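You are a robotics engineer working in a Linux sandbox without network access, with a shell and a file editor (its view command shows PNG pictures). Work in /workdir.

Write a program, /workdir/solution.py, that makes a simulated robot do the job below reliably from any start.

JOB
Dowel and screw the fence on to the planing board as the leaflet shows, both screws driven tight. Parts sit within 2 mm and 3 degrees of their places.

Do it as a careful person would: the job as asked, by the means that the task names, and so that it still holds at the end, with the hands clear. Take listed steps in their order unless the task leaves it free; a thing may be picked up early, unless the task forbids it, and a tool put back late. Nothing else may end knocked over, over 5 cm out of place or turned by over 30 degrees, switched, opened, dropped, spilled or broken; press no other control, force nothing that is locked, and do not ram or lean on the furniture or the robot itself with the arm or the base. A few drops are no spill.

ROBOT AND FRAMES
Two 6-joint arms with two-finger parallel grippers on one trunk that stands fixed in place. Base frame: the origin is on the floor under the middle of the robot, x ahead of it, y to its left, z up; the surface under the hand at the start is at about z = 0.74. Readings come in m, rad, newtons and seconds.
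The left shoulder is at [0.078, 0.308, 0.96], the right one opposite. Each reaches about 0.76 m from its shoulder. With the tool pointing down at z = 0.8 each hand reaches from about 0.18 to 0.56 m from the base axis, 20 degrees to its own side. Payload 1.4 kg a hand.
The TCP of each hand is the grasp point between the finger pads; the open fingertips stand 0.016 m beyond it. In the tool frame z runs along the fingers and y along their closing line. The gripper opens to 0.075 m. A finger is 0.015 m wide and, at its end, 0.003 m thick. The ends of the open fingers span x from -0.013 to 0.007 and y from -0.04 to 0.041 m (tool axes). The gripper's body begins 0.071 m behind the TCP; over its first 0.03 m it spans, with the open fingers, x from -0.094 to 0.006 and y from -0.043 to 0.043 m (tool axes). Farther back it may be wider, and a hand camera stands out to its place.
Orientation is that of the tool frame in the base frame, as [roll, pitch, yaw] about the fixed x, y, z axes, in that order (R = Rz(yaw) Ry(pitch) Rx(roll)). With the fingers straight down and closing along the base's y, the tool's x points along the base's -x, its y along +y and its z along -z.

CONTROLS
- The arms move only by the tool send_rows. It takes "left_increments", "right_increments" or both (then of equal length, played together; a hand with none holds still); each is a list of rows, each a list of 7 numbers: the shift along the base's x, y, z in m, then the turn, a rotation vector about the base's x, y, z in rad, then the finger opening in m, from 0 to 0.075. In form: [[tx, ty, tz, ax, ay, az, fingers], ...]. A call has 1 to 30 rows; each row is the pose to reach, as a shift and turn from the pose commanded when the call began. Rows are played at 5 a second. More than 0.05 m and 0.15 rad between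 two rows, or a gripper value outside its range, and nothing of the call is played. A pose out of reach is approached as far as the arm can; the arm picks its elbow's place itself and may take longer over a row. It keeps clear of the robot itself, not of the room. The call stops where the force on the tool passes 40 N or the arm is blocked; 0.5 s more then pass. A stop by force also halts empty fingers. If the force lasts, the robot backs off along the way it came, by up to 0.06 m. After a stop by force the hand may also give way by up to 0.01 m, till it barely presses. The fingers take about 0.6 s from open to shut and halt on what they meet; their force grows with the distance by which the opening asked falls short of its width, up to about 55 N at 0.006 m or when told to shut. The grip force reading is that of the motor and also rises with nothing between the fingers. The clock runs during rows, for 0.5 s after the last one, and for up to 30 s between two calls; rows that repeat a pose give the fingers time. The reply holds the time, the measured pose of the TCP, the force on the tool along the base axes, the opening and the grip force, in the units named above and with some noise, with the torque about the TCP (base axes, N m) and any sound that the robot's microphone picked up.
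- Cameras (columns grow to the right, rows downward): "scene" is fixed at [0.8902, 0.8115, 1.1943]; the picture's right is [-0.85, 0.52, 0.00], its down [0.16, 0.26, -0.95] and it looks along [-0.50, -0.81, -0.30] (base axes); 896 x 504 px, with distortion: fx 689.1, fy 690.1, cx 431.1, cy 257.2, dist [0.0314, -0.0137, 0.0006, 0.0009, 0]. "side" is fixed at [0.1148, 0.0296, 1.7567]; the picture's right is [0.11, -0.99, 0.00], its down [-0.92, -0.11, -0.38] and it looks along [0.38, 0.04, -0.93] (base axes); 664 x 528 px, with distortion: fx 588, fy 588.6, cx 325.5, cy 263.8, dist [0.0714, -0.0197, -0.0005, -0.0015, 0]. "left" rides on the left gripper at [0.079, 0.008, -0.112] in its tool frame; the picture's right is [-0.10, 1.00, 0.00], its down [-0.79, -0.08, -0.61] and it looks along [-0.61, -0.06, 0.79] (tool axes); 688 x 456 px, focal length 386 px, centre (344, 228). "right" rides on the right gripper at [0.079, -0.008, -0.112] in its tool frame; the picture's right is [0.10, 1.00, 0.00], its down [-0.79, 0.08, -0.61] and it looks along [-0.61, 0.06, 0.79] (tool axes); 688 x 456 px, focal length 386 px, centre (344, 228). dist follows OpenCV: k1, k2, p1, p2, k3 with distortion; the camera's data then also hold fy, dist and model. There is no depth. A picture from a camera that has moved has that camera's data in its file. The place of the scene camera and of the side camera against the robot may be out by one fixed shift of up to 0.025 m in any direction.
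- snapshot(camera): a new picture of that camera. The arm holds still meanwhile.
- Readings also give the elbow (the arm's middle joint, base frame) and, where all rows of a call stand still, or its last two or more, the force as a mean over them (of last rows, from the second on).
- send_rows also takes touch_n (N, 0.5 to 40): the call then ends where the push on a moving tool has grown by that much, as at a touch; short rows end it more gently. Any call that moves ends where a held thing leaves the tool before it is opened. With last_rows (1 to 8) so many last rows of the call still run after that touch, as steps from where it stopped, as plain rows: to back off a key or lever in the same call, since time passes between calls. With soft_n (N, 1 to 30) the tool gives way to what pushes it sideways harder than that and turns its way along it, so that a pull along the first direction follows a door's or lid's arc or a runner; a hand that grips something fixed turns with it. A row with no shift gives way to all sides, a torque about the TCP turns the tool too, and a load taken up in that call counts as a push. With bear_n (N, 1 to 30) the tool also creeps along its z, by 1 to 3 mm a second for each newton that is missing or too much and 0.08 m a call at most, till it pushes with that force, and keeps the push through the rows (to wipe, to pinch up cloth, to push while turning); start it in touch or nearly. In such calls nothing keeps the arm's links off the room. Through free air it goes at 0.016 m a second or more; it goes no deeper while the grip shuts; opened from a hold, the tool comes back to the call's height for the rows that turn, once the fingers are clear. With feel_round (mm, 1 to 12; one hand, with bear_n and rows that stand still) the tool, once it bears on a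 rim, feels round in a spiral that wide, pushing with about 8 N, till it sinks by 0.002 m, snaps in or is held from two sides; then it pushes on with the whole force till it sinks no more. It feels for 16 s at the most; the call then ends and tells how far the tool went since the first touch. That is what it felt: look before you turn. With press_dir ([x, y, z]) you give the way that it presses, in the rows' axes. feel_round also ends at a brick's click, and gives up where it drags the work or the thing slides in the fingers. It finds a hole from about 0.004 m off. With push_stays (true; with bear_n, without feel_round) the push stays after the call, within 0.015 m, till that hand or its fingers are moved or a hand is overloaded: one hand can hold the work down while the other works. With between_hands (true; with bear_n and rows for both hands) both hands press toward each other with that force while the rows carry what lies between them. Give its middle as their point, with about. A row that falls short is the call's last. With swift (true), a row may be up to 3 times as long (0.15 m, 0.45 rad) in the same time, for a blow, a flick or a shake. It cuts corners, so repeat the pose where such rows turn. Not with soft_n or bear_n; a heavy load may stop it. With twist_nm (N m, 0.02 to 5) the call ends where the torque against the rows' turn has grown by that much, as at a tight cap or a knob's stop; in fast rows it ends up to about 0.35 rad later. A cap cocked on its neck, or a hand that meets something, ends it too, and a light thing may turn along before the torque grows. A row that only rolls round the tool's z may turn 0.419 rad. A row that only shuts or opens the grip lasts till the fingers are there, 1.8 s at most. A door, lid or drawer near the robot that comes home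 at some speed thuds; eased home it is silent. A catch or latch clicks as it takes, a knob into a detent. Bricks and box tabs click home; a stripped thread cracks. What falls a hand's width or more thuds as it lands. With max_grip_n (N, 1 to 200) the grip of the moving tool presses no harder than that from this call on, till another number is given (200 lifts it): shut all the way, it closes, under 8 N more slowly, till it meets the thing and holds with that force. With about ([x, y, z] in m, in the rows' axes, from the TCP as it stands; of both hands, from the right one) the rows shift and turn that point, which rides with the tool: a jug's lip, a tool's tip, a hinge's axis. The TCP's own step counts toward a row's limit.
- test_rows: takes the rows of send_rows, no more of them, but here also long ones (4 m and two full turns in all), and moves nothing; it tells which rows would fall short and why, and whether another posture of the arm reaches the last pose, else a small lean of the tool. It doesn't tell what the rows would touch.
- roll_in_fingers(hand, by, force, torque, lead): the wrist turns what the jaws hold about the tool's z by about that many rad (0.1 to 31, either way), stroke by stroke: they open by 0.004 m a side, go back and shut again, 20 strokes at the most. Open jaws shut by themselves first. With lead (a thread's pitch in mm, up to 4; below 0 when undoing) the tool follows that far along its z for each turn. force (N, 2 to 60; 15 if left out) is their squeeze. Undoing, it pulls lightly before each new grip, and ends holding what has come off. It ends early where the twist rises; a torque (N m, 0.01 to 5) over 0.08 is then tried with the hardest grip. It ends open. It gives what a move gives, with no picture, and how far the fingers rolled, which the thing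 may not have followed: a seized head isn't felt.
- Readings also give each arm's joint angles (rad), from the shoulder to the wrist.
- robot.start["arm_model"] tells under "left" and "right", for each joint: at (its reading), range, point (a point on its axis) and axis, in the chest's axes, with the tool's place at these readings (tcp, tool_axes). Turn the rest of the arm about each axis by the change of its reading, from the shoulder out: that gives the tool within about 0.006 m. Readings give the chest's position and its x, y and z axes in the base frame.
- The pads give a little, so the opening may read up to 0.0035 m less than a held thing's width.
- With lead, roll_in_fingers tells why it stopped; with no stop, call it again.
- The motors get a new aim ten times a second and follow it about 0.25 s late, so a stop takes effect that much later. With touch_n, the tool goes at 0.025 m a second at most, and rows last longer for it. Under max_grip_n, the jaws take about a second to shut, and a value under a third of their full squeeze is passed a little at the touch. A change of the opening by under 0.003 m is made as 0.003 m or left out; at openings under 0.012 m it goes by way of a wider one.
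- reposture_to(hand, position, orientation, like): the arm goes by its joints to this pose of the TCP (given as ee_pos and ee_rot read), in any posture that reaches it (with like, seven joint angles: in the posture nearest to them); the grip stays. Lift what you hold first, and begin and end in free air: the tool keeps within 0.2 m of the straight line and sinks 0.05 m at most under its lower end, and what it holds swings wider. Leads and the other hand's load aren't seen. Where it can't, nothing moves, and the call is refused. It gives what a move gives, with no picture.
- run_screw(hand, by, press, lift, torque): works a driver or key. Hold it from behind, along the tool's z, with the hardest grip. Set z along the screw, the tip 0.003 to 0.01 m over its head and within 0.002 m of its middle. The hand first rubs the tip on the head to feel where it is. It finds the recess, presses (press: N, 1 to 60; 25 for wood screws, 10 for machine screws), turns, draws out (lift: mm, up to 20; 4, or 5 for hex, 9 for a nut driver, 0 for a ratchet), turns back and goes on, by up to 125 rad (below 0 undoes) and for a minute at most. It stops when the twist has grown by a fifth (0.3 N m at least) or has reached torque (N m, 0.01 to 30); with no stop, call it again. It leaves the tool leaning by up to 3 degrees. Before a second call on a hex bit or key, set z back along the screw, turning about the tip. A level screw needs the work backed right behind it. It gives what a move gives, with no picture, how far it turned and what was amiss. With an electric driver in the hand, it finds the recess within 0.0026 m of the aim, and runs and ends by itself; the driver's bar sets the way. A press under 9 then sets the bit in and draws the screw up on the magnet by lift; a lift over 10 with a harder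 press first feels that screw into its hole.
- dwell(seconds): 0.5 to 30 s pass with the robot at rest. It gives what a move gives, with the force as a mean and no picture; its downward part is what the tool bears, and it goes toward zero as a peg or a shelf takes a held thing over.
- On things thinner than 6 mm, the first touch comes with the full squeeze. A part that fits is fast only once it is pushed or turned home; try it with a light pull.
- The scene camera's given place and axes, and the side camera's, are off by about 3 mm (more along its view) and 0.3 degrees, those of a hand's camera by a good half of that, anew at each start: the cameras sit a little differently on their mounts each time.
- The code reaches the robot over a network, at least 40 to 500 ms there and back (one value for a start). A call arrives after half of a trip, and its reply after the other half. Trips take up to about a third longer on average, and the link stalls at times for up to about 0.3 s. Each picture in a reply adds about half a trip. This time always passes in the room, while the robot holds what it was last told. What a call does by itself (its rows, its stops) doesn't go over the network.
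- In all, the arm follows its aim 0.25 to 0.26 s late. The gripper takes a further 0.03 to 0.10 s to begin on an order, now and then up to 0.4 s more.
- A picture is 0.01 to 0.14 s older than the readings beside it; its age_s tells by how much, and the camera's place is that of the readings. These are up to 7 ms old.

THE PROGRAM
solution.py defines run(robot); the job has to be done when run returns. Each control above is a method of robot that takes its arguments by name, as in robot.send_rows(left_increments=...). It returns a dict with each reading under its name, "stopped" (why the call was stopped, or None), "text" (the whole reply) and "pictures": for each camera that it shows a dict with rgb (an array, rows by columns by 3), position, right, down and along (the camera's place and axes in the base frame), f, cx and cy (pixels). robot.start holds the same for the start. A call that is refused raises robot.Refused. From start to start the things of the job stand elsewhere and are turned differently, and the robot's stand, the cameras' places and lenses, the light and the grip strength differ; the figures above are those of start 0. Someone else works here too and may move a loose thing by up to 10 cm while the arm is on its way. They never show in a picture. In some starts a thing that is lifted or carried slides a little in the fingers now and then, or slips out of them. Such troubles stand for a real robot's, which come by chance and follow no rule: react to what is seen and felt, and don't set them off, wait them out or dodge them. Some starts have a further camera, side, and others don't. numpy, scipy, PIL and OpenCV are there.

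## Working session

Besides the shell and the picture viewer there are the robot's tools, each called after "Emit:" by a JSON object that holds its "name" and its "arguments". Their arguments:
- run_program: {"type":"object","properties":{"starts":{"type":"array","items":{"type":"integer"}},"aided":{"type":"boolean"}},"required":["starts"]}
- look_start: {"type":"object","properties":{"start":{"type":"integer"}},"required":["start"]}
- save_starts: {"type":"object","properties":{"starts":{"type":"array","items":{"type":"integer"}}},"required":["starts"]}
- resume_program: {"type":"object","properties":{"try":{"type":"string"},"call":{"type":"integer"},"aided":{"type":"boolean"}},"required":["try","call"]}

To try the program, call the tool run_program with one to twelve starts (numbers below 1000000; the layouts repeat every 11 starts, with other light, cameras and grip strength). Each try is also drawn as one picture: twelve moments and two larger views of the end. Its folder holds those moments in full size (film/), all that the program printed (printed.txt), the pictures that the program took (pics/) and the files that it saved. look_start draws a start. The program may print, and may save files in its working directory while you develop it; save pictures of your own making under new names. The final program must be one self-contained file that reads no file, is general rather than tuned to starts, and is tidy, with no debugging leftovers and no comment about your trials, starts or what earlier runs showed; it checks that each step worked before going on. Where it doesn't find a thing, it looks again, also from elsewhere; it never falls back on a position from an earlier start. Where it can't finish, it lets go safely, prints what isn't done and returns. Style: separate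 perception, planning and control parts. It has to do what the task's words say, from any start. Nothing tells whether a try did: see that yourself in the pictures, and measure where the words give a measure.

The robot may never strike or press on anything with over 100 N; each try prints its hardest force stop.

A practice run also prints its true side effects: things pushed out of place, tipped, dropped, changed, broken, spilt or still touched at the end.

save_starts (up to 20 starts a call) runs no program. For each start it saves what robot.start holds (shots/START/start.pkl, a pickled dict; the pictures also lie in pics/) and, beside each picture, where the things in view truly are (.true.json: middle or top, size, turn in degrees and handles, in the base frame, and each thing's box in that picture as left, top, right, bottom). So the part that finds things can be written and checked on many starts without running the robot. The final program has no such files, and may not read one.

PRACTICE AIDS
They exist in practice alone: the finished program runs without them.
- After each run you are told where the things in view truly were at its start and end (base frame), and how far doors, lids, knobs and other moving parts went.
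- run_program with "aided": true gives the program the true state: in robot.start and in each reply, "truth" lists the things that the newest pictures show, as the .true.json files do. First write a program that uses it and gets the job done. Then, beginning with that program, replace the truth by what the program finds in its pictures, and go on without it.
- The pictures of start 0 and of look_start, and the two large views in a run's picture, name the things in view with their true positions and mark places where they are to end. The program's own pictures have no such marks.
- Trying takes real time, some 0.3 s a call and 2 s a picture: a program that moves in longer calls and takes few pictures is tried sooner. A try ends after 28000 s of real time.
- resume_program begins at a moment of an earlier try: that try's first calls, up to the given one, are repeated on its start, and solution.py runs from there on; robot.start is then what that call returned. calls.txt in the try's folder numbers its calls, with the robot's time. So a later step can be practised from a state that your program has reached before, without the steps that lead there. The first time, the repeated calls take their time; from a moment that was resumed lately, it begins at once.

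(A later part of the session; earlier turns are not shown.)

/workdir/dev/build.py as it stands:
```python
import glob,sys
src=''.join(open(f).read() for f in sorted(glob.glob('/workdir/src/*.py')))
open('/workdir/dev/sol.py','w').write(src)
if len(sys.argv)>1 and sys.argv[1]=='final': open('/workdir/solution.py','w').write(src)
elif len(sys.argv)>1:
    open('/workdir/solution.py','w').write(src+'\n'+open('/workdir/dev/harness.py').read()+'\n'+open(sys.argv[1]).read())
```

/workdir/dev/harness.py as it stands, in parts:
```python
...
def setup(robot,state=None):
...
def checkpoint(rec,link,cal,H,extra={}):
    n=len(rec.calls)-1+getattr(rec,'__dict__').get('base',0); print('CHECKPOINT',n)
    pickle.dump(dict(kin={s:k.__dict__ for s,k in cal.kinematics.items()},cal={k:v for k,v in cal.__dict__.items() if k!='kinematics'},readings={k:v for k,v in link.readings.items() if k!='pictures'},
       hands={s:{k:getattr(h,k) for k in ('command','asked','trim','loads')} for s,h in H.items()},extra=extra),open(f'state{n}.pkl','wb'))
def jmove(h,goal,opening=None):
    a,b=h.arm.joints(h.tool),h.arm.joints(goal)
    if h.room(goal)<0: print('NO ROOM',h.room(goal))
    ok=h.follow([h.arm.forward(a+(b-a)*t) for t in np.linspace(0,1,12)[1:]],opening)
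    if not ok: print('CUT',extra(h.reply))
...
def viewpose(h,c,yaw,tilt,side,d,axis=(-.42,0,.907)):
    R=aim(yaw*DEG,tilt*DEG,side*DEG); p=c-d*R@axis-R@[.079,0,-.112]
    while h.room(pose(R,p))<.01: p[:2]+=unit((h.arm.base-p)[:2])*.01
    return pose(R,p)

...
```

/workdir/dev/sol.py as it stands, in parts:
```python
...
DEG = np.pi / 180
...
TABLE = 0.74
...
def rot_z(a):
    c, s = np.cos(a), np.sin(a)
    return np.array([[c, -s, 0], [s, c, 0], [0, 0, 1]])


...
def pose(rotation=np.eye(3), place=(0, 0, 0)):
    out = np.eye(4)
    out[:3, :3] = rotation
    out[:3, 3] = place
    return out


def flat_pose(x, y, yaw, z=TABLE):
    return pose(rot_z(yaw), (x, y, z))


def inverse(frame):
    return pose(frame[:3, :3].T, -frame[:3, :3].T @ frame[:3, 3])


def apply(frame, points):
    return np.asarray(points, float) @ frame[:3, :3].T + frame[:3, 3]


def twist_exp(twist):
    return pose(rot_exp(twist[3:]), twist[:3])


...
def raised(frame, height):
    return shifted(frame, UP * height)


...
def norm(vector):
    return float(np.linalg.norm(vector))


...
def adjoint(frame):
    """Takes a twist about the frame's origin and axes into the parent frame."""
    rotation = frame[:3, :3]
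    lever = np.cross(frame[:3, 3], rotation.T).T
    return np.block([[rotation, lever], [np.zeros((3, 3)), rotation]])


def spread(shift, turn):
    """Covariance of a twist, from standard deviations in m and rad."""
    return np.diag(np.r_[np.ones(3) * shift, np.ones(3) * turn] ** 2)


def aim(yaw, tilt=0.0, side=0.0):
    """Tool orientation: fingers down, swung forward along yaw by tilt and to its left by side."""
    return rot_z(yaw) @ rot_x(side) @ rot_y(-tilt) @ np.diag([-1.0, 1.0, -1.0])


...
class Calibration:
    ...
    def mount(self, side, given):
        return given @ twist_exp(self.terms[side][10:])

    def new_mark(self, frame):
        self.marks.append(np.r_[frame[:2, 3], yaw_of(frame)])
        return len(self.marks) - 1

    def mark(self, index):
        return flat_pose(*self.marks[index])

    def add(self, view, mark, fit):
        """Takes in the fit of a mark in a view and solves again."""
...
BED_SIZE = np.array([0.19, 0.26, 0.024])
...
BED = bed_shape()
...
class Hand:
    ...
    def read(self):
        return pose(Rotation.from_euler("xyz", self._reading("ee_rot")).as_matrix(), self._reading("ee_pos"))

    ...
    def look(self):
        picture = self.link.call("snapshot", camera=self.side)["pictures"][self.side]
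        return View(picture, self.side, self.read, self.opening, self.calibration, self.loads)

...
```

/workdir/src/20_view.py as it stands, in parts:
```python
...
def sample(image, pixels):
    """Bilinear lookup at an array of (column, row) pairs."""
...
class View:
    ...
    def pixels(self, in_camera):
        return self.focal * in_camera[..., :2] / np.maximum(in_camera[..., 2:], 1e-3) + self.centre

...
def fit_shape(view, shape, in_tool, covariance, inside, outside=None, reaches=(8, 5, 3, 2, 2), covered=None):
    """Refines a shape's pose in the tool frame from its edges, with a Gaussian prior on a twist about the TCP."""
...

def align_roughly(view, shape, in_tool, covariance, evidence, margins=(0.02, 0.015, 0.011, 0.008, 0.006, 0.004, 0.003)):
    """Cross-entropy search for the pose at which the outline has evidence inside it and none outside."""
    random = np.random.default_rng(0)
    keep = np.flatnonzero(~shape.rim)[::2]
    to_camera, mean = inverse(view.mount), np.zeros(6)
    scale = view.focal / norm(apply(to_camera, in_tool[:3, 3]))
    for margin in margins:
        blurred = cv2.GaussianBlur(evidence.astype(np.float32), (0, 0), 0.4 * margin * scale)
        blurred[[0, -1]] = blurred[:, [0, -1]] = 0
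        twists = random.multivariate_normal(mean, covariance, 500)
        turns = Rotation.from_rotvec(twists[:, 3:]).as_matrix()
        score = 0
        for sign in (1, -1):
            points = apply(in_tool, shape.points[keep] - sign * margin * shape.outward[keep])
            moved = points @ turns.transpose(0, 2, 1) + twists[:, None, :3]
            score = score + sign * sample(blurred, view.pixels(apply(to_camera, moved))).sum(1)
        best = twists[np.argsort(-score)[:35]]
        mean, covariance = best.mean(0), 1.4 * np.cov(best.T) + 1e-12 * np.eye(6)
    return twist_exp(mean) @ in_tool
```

View /workdir/v/m.png

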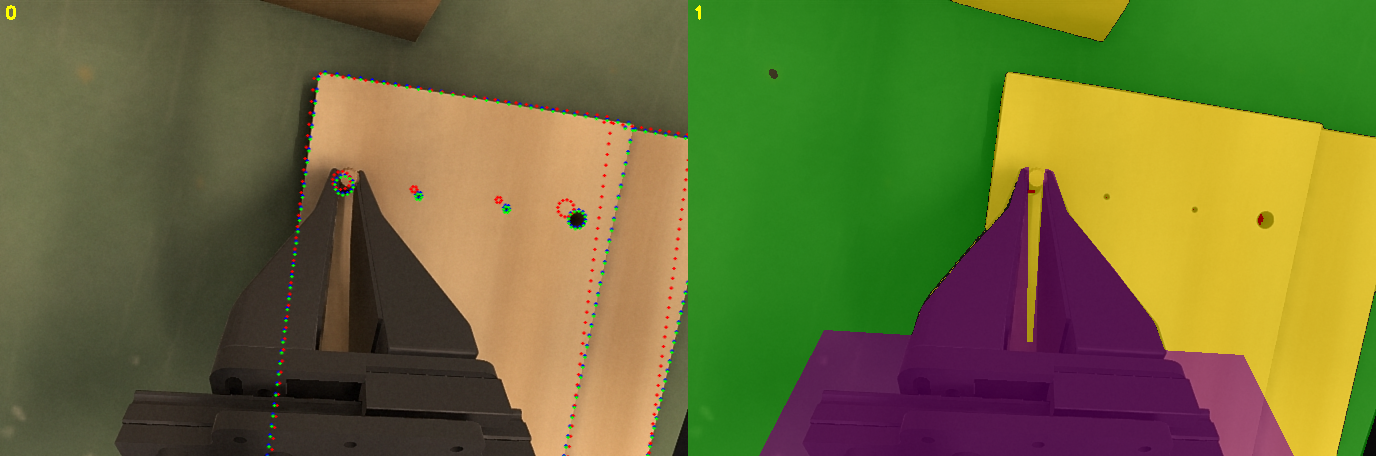

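```bash
cd /workdir; python3 - <<'E'
s=open('src/20_view.py').read()
a=s.index('def align_roughly')
s=s[:a]+'''def align_roughly(view, shape, in_tool, covariance, evidence, margin):
    """Cross-entropy search for the pose at which the outline has evidence inside it and none outside."""
    random = np.random.default_rng(0)
    to_camera, mean, prior = inverse(view.mount), np.zeros(6), np.linalg.inv(covariance)
    eye = apply(inverse(in_tool), view.mount[:3, 3])
    keep = np.flatnonzero(~shape.rim & (np.sum((eye - shape.points) * shape.normals, 1) > 0))[::2]
    scale = view.focal / norm(eye)
    for band in np.geomspace(margin, 0.003, 7):
        blurred = cv2.GaussianBlur(evidence.astype(np.float32), (0, 0), 0.4 * band * scale)
        blurred[[0, -1]] = blurred[:, [0, -1]] = 0
        twists = random.multivariate_normal(mean, covariance, 500)
        turns = Rotation.from_rotvec(twists[:, 3:]).as_matrix()
        score = -0.5 * np.einsum("ni,ij,nj->n", twists, prior, twists)
        for sign in (1, -1):
            points = apply(in_tool, shape.points[keep] - sign * band * shape.outward[keep])
            placed = points @ turns.transpose(0, 2, 1) + twists[:, None, :3]
            score += sign * sample(blurred, view.pixels(apply(to_camera, placed))).sum(1)
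        best = twists[np.argsort(-score)[:35]]
        mean, covariance = best.mean(0), 1.4 * np.cov(best.T) + 1e-12 * np.eye(6)
    return twist_exp(mean) @ in_tool


def lying(view, frame, shift, turn, doubt=1.0):
    """Covariance, in the tool frame, of a thing that lies flat: it may have slid and turned, and the arm has its doubt."""
    lever = adjoint(inverse(view.tool) @ frame)
    slide = spread((shift, shift, 0), (0, 0, turn))
    return lever @ slide @ lever.T + spread(0.0015 * doubt, 0.3 * DEG * doubt)


def locate(view, shape, frame, covariance, inside, covered=None):
    """The best fit of a shape near a pose in the base frame."""
    in_tool = inverse(view.tool) @ frame
    fit = fit_shape(view, shape, in_tool, covariance, inside, covered=covered)
    for margin in (0.01, 0.02):
        if fit.share < 0.9:
            rough = align_roughly(view, shape, in_tool, covariance, inside * 1.0 - view.bench, margin)
            other = fit_shape(view, shape, rough, covariance, inside, covered=covered)
            fit = max(fit, other, key=lambda f: f.matched * f.share)
    return fit


class Plan:
    """A grid over the bench, seen from above: rows run along x, columns along y."""

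    CELL = 0.0025
    CORNER = np.array([0.15, -0.6])
    SHAPE = (320, 460)

    @classmethod
    def places(cls, cells):
        return cls.CORNER + cls.CELL * np.asarray(cells)

    @classmethod
    def cells(cls, points):
        return (np.asarray(points)[..., :2] - cls.CORNER) / cls.CELL

    @classmethod
    def warp(cls, view, image, height):
        """What an image of the view shows on the level at that height; zero where it shows nothing."""
        level = np.array([[0, cls.CELL, cls.CORNER[0]], [cls.CELL, 0, cls.CORNER[1]], [0, 0, height], [0, 0, 1]])
        lens = np.array([[view.focal, 0, view.centre[0]], [0, view.focal, view.centre[1]], [0, 0, 1]])
        matrix = lens @ inverse(view.camera)[:3] @ level
        rows, columns = np.ogrid[:cls.SHAPE[0], :cls.SHAPE[1]]
        ahead = matrix[2, 0] * columns + matrix[2, 1] * rows + matrix[2, 2] > 0.02
        return ahead * cv2.warpPerspective(image.astype(np.float32), matrix, cls.SHAPE[::-1],
                                           flags=cv2.INTER_LINEAR | cv2.WARP_INVERSE_MAP)

    @classmethod
    def footprint(cls, frame, size):
        corners = apply(frame, np.array([(-1, -1, 0), (1, -1, 0), (1, 1, 0), (-1, 1, 0)]) * size / 2)
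        mask = np.zeros(cls.SHAPE, np.uint8)
        cv2.fillConvexPoly(mask, np.round(16 * cls.cells(corners)[:, ::-1]).astype(np.int32), 1, shift=4)
        return mask > 0


def search_box(views, colour, size, count):
    """The likeliest places for a box of that colour and size that lies on the bench."""
    levels = [Plan.warp(view, colour(view) * 1.0 - (view.bench | view.floor), TABLE + size[2]) for view in views]
    against = np.min(levels, 0)
    evidence = np.where(against < -0.5, against, np.max(levels, 0))[::2, ::2].astype(np.float32)
    cell, ring = 2 * Plan.CELL, 0.015
    half = int((np.hypot(*size[:2]) / 2 + 2 * ring) / cell)
    grid = np.stack(np.mgrid[-half:half + 1, -half:half + 1], -1) * cell
    yaws, scores = np.arange(-90, 90, 4) * DEG, []
    for yaw in yaws:
        outside = np.max(np.abs(grid @ rot_z(yaw)[:2, :2]) - size[:2] / 2, -1)
        inner, outer = outside < 0, (outside > 0) & (outside < ring)
        scores.append(cv2.filter2D(evidence, -1, inner / inner.sum() - 0.5 * outer / outer.sum(), borderType=cv2.BORDER_CONSTANT))
    best, turn = np.max(scores, 0), np.argmax(scores, 0)
    peaks = np.argwhere((best == ndimage.maximum_filter(best, 7)) & (best > 0.4))
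    peaks = sorted(map(tuple, peaks), key=lambda peak: -best[peak])[:count]
    return [flat_pose(*Plan.places(2 * np.array(peak)), yaws[turn[peak]]) for peak in peaks]
'''
open('src/20_view.py','w').write(s)
E
cat > dev/e7.py <<'E'
def run(robot):
    rec,link,cal,H,_=setup(robot); h=H['right']; l=H['left']
    jmove(l,pose(aim(0,5*DEG),[.30,.38,.99]),0.0)
    jmove(h,pose(aim(15*DEG,-8*DEG),[.33,-.18,.99]),0.0); v=h.look()
    fits=[locate(v,BED,c@pose(rot_z(t)),lying(v,c,.008,3*DEG,4),v.wood) for c in search_box([v],lambda v:v.wood,BED_SIZE,2) for t in (0,np.pi)]
    print([(f.matched,f.expected) for f in fits]); f=max(fits,key=lambda f:f.matched*f.share)
    cal.add(v,cal.new_mark(f.world),f); c=raised(cal.mark(0),.024)[:3,3]
    def see(h,g):
        jmove(h,g); v=h.look(); n=sum(s[0]==h.side for s in cal.sightings)
        f=locate(v,BED,cal.mark(0),lying(v,cal.mark(0),.001,.2*DEG,8 if n==0 else 3),v.wood); print(h.side[0],f.matched,f.expected,round(f.scatter,2),end=' | ')
        if f.share>.6 and f.matched>50: cal.add(v,0,f)
    see(h,pose(aim(-20*DEG,8*DEG),[.32,-.24,.99]))
    see(h,viewpose(h,c+[0,.05,0],55,-10,10,.30))
    see(h,viewpose(h,c+[-.04,0,0],105,-25,0,.26))
    see(h,viewpose(h,c+[.08,.08,0],25,15,0,.30))
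    see(h,viewpose(h,c+[-.06,0,0],5,30,-5,.22))
    jmove(h,pose(aim(0,10*DEG),[.30,-.38,.99]))
    see(l,pose(aim(-35*DEG,-5*DEG),[.34,.13,.99]))
    see(l,viewpose(l,c,-65,20,0,.3))
    see(l,viewpose(l,c+[.1,.12,0],-20,10,-12,.3))
    see(l,pose(aim(-80*DEG,-15*DEG),[.46,.12,.93]))
    see(l,pose(aim(0,-5*DEG),[.42,.15,.96]))
    print(cal.marks[0]); checkpoint(rec,link,cal,H)
E
python3 dev/build.py dev/e7.py
```

```text
(no output)
```

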